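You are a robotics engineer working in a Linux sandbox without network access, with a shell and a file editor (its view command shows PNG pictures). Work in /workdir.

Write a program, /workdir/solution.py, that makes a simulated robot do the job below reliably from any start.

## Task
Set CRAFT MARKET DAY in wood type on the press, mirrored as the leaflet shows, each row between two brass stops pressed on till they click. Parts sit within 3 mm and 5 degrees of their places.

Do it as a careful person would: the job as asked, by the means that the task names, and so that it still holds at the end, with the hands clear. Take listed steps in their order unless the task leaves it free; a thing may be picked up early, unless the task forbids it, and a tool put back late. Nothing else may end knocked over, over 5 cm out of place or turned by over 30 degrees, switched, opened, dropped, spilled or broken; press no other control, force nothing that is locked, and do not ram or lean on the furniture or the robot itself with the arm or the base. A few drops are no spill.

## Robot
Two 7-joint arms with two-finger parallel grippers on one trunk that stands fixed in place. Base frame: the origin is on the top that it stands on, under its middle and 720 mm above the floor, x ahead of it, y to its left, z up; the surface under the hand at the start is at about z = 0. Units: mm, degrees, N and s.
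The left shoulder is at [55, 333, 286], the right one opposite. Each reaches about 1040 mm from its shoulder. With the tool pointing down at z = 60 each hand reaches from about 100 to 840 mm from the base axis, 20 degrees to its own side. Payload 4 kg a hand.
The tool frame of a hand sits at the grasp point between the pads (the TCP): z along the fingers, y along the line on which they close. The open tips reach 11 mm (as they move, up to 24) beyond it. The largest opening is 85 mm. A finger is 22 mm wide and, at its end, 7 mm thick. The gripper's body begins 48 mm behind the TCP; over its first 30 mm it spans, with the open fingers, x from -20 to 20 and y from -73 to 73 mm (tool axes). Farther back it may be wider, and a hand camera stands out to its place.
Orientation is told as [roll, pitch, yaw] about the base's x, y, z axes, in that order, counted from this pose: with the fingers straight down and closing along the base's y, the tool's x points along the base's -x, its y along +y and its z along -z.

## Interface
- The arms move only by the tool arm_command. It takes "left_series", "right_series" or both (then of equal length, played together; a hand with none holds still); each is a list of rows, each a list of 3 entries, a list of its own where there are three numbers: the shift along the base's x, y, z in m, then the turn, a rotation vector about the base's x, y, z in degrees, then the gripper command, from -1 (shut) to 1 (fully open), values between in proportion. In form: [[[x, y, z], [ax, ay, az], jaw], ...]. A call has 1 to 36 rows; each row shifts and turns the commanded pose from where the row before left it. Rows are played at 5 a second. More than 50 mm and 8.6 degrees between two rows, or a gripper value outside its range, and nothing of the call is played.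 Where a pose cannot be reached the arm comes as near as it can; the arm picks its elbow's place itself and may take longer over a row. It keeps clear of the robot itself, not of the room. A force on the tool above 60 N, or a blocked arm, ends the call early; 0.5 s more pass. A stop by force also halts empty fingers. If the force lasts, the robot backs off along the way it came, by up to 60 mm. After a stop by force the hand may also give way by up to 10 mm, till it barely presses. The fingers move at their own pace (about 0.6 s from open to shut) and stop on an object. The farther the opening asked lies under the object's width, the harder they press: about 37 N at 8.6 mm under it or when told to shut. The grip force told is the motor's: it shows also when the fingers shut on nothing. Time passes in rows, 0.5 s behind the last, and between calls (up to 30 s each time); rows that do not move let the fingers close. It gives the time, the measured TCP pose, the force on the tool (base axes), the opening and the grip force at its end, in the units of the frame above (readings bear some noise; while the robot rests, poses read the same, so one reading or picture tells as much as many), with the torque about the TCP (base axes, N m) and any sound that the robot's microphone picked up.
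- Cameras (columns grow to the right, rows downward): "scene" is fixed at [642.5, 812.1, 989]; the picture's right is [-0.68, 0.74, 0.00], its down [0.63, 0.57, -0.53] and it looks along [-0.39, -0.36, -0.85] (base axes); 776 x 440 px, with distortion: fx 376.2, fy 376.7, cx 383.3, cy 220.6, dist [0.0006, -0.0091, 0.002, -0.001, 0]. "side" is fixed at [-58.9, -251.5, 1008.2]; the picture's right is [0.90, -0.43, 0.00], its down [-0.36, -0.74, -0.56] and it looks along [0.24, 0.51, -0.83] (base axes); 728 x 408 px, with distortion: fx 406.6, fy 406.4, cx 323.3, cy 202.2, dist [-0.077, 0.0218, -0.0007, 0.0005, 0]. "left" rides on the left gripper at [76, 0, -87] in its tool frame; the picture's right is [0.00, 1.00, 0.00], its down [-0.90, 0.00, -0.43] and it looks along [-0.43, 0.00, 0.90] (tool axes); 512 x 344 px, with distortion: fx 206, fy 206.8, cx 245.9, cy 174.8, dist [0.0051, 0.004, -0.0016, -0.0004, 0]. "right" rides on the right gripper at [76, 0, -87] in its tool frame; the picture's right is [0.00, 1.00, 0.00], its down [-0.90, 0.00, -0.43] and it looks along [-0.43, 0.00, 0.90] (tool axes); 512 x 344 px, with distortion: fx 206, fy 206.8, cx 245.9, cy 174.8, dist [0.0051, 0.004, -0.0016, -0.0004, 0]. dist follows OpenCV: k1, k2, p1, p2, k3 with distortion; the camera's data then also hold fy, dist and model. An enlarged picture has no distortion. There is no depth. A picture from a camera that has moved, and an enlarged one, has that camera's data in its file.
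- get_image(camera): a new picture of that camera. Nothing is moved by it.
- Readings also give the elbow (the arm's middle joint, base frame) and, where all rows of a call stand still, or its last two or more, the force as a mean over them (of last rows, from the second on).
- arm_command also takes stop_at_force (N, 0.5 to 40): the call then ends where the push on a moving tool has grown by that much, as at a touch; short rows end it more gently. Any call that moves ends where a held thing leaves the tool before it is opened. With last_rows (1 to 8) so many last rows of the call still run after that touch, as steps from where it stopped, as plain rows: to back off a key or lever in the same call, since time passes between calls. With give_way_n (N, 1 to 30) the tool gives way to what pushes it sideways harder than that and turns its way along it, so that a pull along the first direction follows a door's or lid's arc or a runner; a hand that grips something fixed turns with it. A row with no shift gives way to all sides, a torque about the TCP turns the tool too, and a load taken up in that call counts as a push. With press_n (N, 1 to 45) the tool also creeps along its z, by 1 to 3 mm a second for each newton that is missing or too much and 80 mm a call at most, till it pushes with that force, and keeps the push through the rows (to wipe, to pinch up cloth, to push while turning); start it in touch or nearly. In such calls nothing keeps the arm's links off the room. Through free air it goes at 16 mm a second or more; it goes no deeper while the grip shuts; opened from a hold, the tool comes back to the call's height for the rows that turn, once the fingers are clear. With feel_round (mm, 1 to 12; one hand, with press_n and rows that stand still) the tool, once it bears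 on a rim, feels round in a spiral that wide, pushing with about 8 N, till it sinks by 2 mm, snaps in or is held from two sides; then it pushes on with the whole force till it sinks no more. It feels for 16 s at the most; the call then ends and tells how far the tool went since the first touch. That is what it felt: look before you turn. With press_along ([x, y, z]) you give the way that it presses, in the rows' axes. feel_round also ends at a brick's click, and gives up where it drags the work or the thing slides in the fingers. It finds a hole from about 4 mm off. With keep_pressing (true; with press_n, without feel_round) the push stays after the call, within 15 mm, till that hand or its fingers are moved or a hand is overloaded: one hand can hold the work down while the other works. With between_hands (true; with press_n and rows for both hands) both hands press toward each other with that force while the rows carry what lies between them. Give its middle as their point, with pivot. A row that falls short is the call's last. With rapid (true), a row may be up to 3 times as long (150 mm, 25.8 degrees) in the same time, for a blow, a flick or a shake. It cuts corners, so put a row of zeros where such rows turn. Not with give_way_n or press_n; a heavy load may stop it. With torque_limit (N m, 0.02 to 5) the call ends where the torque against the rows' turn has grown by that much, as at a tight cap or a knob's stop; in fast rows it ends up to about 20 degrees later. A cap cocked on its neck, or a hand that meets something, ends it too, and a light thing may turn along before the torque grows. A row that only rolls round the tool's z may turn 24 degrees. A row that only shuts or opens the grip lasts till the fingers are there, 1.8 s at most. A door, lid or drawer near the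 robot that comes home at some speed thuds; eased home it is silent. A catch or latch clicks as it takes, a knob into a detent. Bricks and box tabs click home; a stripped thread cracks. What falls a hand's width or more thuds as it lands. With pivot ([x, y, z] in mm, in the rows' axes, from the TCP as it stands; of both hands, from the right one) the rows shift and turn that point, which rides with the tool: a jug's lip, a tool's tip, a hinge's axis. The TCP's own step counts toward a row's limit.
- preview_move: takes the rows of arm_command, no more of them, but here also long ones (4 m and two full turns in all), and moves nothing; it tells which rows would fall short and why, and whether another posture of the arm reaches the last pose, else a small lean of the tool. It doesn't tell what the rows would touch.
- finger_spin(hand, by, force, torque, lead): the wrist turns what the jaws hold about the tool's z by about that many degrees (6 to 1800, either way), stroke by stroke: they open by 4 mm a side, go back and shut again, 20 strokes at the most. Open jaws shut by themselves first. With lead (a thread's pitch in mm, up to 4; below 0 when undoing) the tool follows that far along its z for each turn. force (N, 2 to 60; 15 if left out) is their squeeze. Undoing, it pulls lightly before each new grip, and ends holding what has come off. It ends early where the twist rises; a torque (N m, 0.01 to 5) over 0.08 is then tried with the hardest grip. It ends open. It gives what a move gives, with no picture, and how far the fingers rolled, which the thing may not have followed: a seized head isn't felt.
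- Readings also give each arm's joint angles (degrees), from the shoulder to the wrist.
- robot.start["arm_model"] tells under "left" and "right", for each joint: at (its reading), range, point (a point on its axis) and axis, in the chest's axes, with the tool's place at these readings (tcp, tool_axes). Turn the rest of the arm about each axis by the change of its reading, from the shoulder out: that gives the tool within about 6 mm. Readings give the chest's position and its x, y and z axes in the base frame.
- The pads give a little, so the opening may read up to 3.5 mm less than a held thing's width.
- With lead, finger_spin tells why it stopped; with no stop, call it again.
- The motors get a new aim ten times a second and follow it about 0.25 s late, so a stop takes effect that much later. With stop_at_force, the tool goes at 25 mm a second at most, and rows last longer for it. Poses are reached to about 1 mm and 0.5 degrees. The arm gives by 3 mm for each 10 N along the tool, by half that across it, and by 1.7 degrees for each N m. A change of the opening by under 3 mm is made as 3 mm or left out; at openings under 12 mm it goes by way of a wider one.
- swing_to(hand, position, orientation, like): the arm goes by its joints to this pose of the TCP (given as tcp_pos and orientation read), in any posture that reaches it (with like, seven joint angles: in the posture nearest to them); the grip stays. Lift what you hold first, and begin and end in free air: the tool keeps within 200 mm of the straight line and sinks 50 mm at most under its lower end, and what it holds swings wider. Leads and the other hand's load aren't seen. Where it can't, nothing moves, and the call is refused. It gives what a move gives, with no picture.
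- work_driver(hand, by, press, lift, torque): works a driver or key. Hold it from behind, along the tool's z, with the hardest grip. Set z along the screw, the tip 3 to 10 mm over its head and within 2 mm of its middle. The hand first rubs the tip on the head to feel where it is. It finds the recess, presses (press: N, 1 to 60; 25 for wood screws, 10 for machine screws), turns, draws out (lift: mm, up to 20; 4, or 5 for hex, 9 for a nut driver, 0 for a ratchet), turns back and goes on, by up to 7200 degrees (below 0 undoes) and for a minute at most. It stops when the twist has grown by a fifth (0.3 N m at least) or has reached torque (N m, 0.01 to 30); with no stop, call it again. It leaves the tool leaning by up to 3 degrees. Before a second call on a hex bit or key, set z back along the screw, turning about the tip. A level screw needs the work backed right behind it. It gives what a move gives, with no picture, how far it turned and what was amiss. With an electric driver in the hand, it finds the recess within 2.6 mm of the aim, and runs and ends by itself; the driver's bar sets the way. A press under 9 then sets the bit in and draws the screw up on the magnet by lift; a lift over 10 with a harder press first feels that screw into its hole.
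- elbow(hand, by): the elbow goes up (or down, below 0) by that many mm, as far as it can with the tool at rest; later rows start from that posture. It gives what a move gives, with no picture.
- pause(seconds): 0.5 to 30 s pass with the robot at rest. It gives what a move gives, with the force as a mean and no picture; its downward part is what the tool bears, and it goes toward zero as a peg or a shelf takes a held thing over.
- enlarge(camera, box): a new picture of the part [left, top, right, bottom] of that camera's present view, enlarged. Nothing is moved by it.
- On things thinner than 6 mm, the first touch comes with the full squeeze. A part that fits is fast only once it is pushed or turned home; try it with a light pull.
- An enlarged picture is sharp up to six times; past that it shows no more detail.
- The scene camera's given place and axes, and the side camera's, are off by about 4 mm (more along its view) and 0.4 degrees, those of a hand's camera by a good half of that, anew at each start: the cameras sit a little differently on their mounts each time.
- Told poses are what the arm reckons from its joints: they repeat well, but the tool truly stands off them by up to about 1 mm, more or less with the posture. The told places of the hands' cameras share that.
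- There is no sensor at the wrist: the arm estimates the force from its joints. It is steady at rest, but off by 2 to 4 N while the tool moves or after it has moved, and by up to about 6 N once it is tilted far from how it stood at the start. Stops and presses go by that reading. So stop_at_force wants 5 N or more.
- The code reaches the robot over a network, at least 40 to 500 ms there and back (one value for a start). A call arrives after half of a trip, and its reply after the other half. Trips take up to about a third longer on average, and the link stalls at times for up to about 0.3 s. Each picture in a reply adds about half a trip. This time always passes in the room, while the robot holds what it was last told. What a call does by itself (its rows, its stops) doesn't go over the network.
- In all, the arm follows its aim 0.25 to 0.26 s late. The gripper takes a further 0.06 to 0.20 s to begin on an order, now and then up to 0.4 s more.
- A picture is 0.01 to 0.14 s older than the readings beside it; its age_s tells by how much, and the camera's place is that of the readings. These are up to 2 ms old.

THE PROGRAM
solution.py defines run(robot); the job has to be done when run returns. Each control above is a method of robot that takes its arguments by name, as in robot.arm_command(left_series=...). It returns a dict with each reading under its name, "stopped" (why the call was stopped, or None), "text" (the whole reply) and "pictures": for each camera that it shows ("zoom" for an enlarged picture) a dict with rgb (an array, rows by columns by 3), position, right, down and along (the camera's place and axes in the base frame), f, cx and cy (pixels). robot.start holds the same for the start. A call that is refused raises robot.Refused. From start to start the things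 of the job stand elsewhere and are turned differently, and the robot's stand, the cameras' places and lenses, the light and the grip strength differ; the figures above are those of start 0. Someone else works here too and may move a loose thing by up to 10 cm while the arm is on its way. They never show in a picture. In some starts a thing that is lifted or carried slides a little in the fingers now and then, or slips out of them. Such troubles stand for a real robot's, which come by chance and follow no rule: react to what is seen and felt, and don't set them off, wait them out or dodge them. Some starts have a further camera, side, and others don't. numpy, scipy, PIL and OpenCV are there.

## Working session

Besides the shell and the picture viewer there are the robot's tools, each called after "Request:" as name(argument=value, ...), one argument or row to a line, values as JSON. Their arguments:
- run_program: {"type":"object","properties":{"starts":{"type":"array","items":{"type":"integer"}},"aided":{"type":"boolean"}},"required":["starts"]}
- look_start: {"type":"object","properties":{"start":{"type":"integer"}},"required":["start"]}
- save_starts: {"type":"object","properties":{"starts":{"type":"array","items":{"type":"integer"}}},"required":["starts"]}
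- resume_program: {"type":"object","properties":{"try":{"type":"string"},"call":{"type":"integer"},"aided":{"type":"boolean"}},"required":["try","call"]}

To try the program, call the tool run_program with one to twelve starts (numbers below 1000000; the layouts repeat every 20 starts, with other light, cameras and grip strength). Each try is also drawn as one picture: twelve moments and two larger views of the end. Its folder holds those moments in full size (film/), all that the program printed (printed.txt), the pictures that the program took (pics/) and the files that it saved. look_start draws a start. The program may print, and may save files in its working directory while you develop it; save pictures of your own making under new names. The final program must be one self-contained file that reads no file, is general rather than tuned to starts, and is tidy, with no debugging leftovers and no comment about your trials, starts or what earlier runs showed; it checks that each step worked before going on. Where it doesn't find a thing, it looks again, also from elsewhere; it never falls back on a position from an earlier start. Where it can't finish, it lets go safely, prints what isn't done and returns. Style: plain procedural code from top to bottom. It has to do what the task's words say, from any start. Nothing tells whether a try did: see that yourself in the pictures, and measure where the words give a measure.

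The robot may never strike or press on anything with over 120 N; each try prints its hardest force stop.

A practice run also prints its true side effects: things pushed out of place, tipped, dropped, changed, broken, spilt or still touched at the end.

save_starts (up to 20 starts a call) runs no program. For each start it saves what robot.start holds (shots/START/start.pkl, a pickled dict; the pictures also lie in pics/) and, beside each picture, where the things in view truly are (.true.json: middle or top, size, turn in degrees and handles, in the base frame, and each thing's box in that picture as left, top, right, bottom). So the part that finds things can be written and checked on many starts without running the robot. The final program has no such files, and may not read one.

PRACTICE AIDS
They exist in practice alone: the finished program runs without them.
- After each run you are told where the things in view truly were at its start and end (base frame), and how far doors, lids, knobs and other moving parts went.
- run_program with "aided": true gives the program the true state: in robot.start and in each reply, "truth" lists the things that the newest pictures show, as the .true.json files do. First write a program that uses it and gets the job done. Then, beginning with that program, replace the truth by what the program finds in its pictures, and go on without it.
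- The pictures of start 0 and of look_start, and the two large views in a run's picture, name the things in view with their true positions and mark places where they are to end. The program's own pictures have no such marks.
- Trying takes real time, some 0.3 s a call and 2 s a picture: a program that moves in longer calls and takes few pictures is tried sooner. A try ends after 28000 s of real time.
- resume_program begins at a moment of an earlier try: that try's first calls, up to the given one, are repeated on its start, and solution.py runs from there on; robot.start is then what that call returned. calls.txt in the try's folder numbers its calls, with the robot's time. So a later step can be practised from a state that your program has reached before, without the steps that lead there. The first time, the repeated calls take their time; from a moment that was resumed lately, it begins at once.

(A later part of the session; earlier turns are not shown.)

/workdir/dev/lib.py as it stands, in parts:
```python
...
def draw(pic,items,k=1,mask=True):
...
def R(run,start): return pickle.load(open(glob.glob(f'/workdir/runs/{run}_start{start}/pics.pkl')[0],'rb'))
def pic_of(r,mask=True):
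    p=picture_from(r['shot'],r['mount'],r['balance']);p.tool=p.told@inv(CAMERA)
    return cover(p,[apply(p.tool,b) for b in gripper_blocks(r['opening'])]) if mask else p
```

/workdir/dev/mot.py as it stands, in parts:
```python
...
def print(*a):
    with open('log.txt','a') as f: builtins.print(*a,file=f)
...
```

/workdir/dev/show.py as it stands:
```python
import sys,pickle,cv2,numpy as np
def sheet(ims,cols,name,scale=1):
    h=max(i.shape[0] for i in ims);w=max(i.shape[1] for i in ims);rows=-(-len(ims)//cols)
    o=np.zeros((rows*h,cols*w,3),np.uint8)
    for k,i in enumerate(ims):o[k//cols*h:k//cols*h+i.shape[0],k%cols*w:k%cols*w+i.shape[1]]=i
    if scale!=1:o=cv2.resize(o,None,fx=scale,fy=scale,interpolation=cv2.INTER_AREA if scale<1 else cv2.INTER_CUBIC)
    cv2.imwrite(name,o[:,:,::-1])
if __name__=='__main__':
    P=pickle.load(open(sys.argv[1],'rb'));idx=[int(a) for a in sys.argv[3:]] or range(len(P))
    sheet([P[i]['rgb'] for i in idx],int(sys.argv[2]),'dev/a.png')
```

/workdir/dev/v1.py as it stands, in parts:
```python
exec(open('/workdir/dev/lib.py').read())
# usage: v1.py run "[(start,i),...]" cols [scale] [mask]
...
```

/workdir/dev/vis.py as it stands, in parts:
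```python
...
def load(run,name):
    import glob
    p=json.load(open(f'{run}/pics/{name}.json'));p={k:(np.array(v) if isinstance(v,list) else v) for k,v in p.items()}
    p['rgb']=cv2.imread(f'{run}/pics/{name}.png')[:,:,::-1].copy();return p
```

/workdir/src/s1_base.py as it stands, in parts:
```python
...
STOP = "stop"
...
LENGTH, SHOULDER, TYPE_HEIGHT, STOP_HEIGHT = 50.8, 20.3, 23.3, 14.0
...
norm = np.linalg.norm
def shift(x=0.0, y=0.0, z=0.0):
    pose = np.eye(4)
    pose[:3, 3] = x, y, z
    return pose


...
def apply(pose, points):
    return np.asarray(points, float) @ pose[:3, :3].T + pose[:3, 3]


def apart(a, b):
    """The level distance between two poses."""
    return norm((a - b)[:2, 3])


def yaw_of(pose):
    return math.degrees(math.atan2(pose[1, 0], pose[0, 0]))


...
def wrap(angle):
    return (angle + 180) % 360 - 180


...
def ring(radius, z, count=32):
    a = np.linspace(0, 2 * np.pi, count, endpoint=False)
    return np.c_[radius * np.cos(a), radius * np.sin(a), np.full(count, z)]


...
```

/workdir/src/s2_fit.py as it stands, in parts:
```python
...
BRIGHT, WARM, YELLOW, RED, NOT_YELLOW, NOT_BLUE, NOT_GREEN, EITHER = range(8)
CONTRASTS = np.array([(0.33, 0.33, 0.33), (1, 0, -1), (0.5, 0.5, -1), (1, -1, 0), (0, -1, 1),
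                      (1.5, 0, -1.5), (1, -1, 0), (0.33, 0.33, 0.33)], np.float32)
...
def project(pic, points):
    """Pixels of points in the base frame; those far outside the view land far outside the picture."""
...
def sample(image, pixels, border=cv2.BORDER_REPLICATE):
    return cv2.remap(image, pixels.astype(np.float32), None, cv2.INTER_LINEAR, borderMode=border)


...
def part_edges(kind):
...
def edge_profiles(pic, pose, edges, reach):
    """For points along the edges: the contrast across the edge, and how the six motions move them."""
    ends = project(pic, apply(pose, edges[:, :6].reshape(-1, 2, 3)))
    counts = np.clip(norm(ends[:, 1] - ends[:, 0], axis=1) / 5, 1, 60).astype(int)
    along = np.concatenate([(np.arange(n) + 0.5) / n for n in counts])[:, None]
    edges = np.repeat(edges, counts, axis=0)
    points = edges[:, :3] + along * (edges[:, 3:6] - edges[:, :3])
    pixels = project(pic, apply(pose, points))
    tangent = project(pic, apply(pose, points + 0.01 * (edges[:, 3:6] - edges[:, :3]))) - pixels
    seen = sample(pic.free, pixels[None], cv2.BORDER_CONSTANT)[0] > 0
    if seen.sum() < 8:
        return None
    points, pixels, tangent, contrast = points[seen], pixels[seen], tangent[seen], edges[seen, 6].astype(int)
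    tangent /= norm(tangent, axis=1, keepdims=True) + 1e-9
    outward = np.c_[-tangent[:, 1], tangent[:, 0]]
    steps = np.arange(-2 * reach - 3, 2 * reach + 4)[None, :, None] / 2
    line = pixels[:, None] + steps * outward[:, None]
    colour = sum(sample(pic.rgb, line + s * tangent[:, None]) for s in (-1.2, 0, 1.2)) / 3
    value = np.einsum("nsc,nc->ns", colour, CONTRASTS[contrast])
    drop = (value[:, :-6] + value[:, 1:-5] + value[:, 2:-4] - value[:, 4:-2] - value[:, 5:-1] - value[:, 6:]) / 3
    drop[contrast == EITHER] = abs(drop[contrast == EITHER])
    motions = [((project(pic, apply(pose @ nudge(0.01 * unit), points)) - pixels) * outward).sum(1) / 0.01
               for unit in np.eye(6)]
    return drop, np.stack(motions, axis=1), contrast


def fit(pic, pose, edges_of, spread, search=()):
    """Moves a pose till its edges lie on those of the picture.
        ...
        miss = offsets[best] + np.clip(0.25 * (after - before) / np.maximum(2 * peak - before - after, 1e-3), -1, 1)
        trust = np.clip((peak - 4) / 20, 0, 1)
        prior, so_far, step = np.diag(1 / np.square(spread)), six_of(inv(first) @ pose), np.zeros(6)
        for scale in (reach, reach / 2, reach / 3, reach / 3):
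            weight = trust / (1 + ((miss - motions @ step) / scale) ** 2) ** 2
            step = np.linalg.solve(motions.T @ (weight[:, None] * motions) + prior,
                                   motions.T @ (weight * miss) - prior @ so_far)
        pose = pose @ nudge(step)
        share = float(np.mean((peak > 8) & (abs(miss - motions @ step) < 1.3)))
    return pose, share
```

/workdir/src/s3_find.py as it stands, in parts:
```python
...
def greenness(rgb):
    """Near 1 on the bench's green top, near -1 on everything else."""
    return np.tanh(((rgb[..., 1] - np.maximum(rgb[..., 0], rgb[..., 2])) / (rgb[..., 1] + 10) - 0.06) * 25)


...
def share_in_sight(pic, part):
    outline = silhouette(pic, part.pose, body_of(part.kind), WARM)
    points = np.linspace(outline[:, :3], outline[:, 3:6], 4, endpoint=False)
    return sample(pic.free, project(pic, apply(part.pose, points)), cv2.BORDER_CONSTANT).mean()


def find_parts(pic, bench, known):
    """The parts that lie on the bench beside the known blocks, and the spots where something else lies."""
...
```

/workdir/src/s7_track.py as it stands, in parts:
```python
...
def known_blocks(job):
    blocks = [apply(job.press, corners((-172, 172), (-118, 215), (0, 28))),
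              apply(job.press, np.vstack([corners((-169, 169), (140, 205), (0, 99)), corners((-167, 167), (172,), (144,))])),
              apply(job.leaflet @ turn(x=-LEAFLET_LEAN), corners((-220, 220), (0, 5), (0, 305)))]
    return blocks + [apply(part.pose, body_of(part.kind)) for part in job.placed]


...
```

View /workdir/dev/a.png

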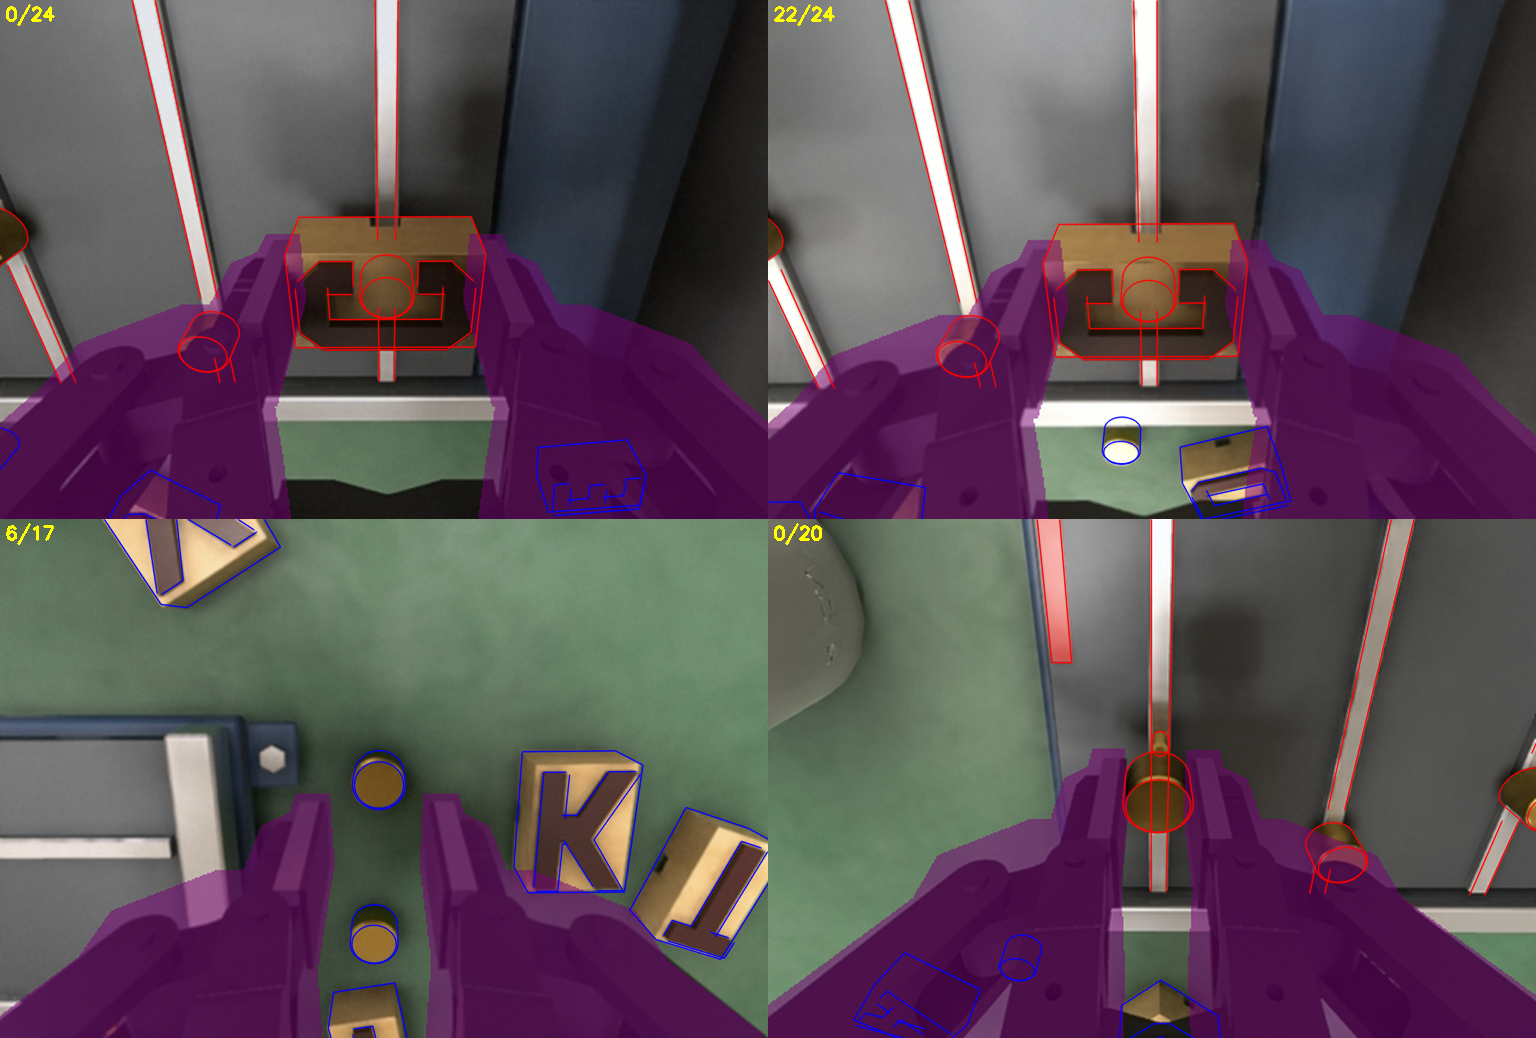

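```bash
cd /workdir && cat > dev/f9.py <<'E'
exec(open('/workdir/dev/lib.py').read())
r=R('016',6)[17];pic=pic_of(r);press=r['press']
job=Record(press=press,placed=[],leaflet=shift(5000))
exec(open('/workdir/src/s7_track.py').read())
for k,pose in r['loose']:
    if k==STOP and 0<project(pic,pose[:3,3])[0]<512:
        p,share=fit(pic,pose,part_edges(STOP),(4,4,1,.3,.3,.01),[(0,8,1),(1,8,1)])
        top=sample(pic.rgb,project(pic,apply(p,ring(6,STOP_HEIGHT)))[None])[0]
        print(share,np.ptp(top.mean(1))/top.mean(),greenness(top).mean(),share_in_sight(pic,Record(kind=STOP,pose=p)),np.mean(greenness(sample(pic.rgb,project(pic,apply(p,ring(55,10)))[None]))>0))
print([(p.kind,p.share) for p in find_parts(pic,press,known_blocks(job))[0]])
r=R('016',0)[24];pic=pic_of(r);pose,e=r['fits'][0]
im=draw(pic,[(pose,e,(255,0,0))],k=6,mask=False)[130*6:250*6,170*6:340*6]
r=R('016',6)[17];pic2=pic_of(r);im2=draw(pic2,[(p,part_edges(k)(pic2,p),(255,0,0)) for k,p in r['loose'][:0]],k=6,mask=False)[130*6:250*6,210*6:290*6]
cv2.imwrite('/workdir/dev/a.png',np.hstack([im,im2])[...,::-1])
drop,m,c=edge_profiles(pic,pose,e,3)
for cc in set(c): print(cc,drop[c==cc].max(1).round(),(drop[c==cc].argmax(1)-6)/2)
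E
python3 dev/f9.py
```

```text
0.5606060606060606 0.09620385 -1.0 1.0 0.625
0.7352941176470589 0.040884897 -0.99999994 1.0 0.21875
0.0 0.5182823 0.49735788 0.0 0.34375
[('stop', 0.7352941176470589)]
1 [31. 32. 33. 17.  8. 10.  9. 10.  9.  9. 10.  7.  5.  5.  8.  9.  8.  8.  9.  9.  7. 12. 21. 20. 28. 24. 26. 26. 26. 27. 28. 28. 27. 27. 28.  2.  1.  3.  5. 30. 33. 32.
 34. 36. 38. 37. 37. 37. 36. 38.] [ 0.  -0.5  0.   0.   1.5  2.   2.   2.   2.   2.5  2.   2.   2.   2.   2.   2.   2.   2.   2.   2.   1.5 -0.5 -0.5 -0.5  0.   0.   0.   0.   0.   0.   0.   0.   0.
  0.   0.   0.  -3.  -3.  -3.   0.   0.   0.   0.   0.   0.   0.   0.   0.   0.   0. ]
4 [ 6.  7.  8.  8.  8.  9.  9. 10. 10.  9.  7.  4.  2.  5.  5.  6.  5.  6.  6.  6.  6.  7.  7.  7.  8.  7.  7.  6.  5.  4.  5.  5.  6.  2.  5.  7.  8. 13. 13. 12. 14. 14.
 13. 14. 14. 10.  9. 16. 15.  1.  0.  1. -0.  1.  0.  0.  1.  1.  2.  1. -0. -0. -0.  1.  0.  1.  0.  8.  9.] [-2.5 -0.5  0.   3.   0.   0.   0.  -0.5 -0.5  1.   0.5  0.  -1.  -2.  -1.5 -2.   0.   0.   0.5  0.5 -0.5  0.   0.5 -0.5  0.   0.   0.  -0.5  0.   0.  -1.5 -1.5 -2.
 -3.   1.   0.5  0.   0.   0.   0.   0.   0.   0.   0.   0.  -2.   0.   0.5  0.5 -3.  -2.5 -2.5  3.  -3.  -3.  -3.   3.   1.5 -1.5 -1.5 -2.5 -3.  -3.   3.   3.  -2.5
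 -3.   0.   1. ]
```

View /workdir/dev/a.png

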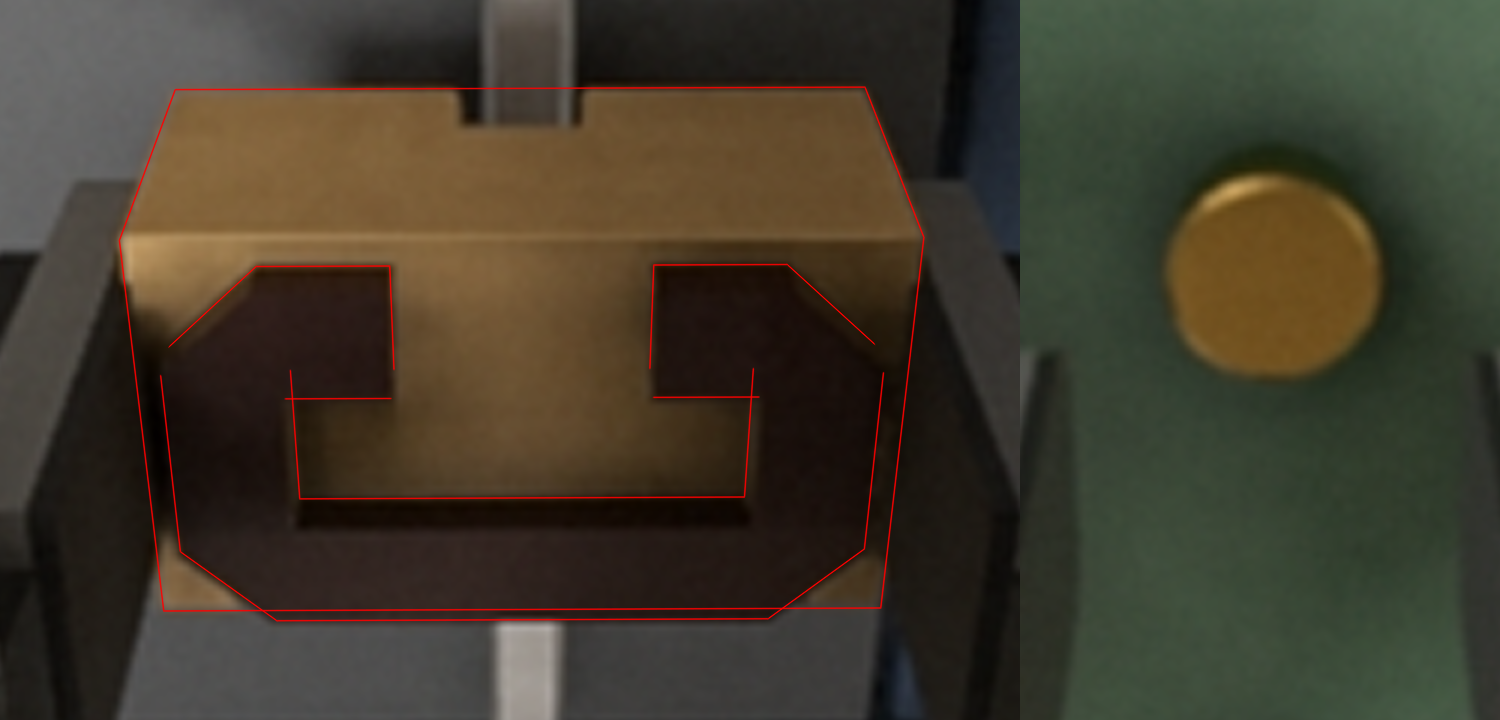

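```bash
cd /workdir && python3 - <<'E'
p='src/s2_fit.py';s=open(p).read()
s=s.replace('''    value = np.einsum("nsc,nc->ns", colour, CONTRASTS[contrast])
''','''    light = cv2.blur(colour.mean(2), (15, 1))[:, 3:-3]
    value = np.einsum("nsc,nc->ns", colour, CONTRASTS[contrast])
''')
s=s.replace('''    drop[contrast == EITHER] = abs(drop[contrast == EITHER])
''','''    drop[contrast == EITHER] = abs(drop[contrast == EITHER])
    drop *= np.clip(130 / (light + 15), 0.9, 2.6)
''')
s=s.replace("(1, -1, 0), (0, -1, 1),","(1, -1, 0), (-0.15, -1, 0.8),")
s=s.replace('''        share = float(np.mean((peak > 8) & (abs(miss - motions @ step) < 1.3)))''','''        near = max(1.3, 0.6 * np.median(norm(motions[:, :3], axis=1)))
        share = float(np.mean((peak > 8) & (abs(miss - motions @ step) < near)))''')
open(p,'w').write(s)
E
cat > dev/f10.py <<'E'
exec(open('/workdir/dev/lib.py').read())
from collections import defaultdict
stat=defaultdict(list);_ms=match_stop
def match_stop(pic,spot,reach=8):
    pose,share=fit(pic,spot,part_edges(STOP),(4,4,1,.3,.3,.01),[(0,reach,1),(1,reach,1)])
    top=sample(pic.rgb,project(pic,apply(pose,ring(6,STOP_HEIGHT)))[None])[0]
    true=any(p.kind==STOP and apart(p.pose,pose)<4 for p in job.loose)
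    if share_in_sight(pic,Record(kind=STOP,pose=pose))>.8: stat['stop',true].append((share,np.ptp(top.mean(1))/top.mean(),greenness(top).mean()))
    return _ms(pic,spot,reach)
for run,s in [('013',s) for s in (0,1,2,3,4,5,6,7,16,18)]+[('016',0),('016',22),('016',6)]:
    job=Record(**pickle.load(open(f'/workdir/runs/013_start{s%20}/job.pkl','rb')));P=R(run,s)
    for i,r in enumerate(P[6:]):
        pic=pic_of(r);job.press=r['press'];job.placed=[Record(kind=k,pose=p) for k,p in r['placed']]
        if r['fits']:
            if r['opening']>40:
                print('held',fit(pic,r['fits'][0][0],part_edges('C'),(2,1,2,.5,3,.5))[1])
            continue
        for p in find_parts(pic,job.press,known_blocks(job))[0]:
            o=min(job.loose,key=lambda o:apart(o.pose,p.pose));ok=o.kind==p.kind and apart(o.pose,p.pose)<4 and (p.kind==STOP or abs(wrap(yaw_of(o.pose)-yaw_of(p.pose)))<4)
            if not ok: print('BAD',run,s,i+6,p.kind,o.kind,round(apart(o.pose,p.pose),1),p.share,p.score)
            elif p.kind!=STOP: stat['letter',True].append((p.share,p.score-p.share,apart(o.pose,p.pose)))
for k,v in stat.items(): print(k,len(v));print(np.percentile(v,[0,2,10,50,90,98,100],axis=0).T)
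print(np.array(sorted(stat['stop',False])[-8:]))
E
time python3 dev/f10.py
```

```text
held 0.7950819672131147
held 0.7540983606557377
('stop', False) 180
[[ 0.09  0.11  0.14  0.39  0.48  0.52  0.53]
 [ 0.01  0.03  0.12  0.91  1.41  1.65  2.08]
 [-1.   -1.   -1.   -0.99 -0.86 -0.37 -0.06]]
('stop', True) 173
[[ 0.58  0.65  0.71  0.83  0.95  1.    1.  ]
 [ 0.    0.01  0.01  0.06  0.11  0.22  0.59]
 [-1.   -1.   -1.   -1.   -0.89 -0.81 -0.37]]
('letter', True) 324
[[0.81 0.87 0.94 1.   1.   1.   1.  ]
 [0.33 0.41 0.56 0.76 0.86 0.9  0.92]
 [0.   0.05 0.13 0.44 1.83 2.85 3.71]]
[[ 0.5   1.65 -0.99]
 [ 0.5   2.08 -0.99]
 [ 0.52  0.8  -1.  ]
 [ 0.52  1.62 -0.99]
 [ 0.53  0.81 -0.99]
 [ 0.53  0.89 -1.  ]
 [ 0.53  1.14 -1.  ]
 [ 0.53  1.32 -0.99]]
real	0m26.308s
user	0m50.193s
sys	0m0.395s
```

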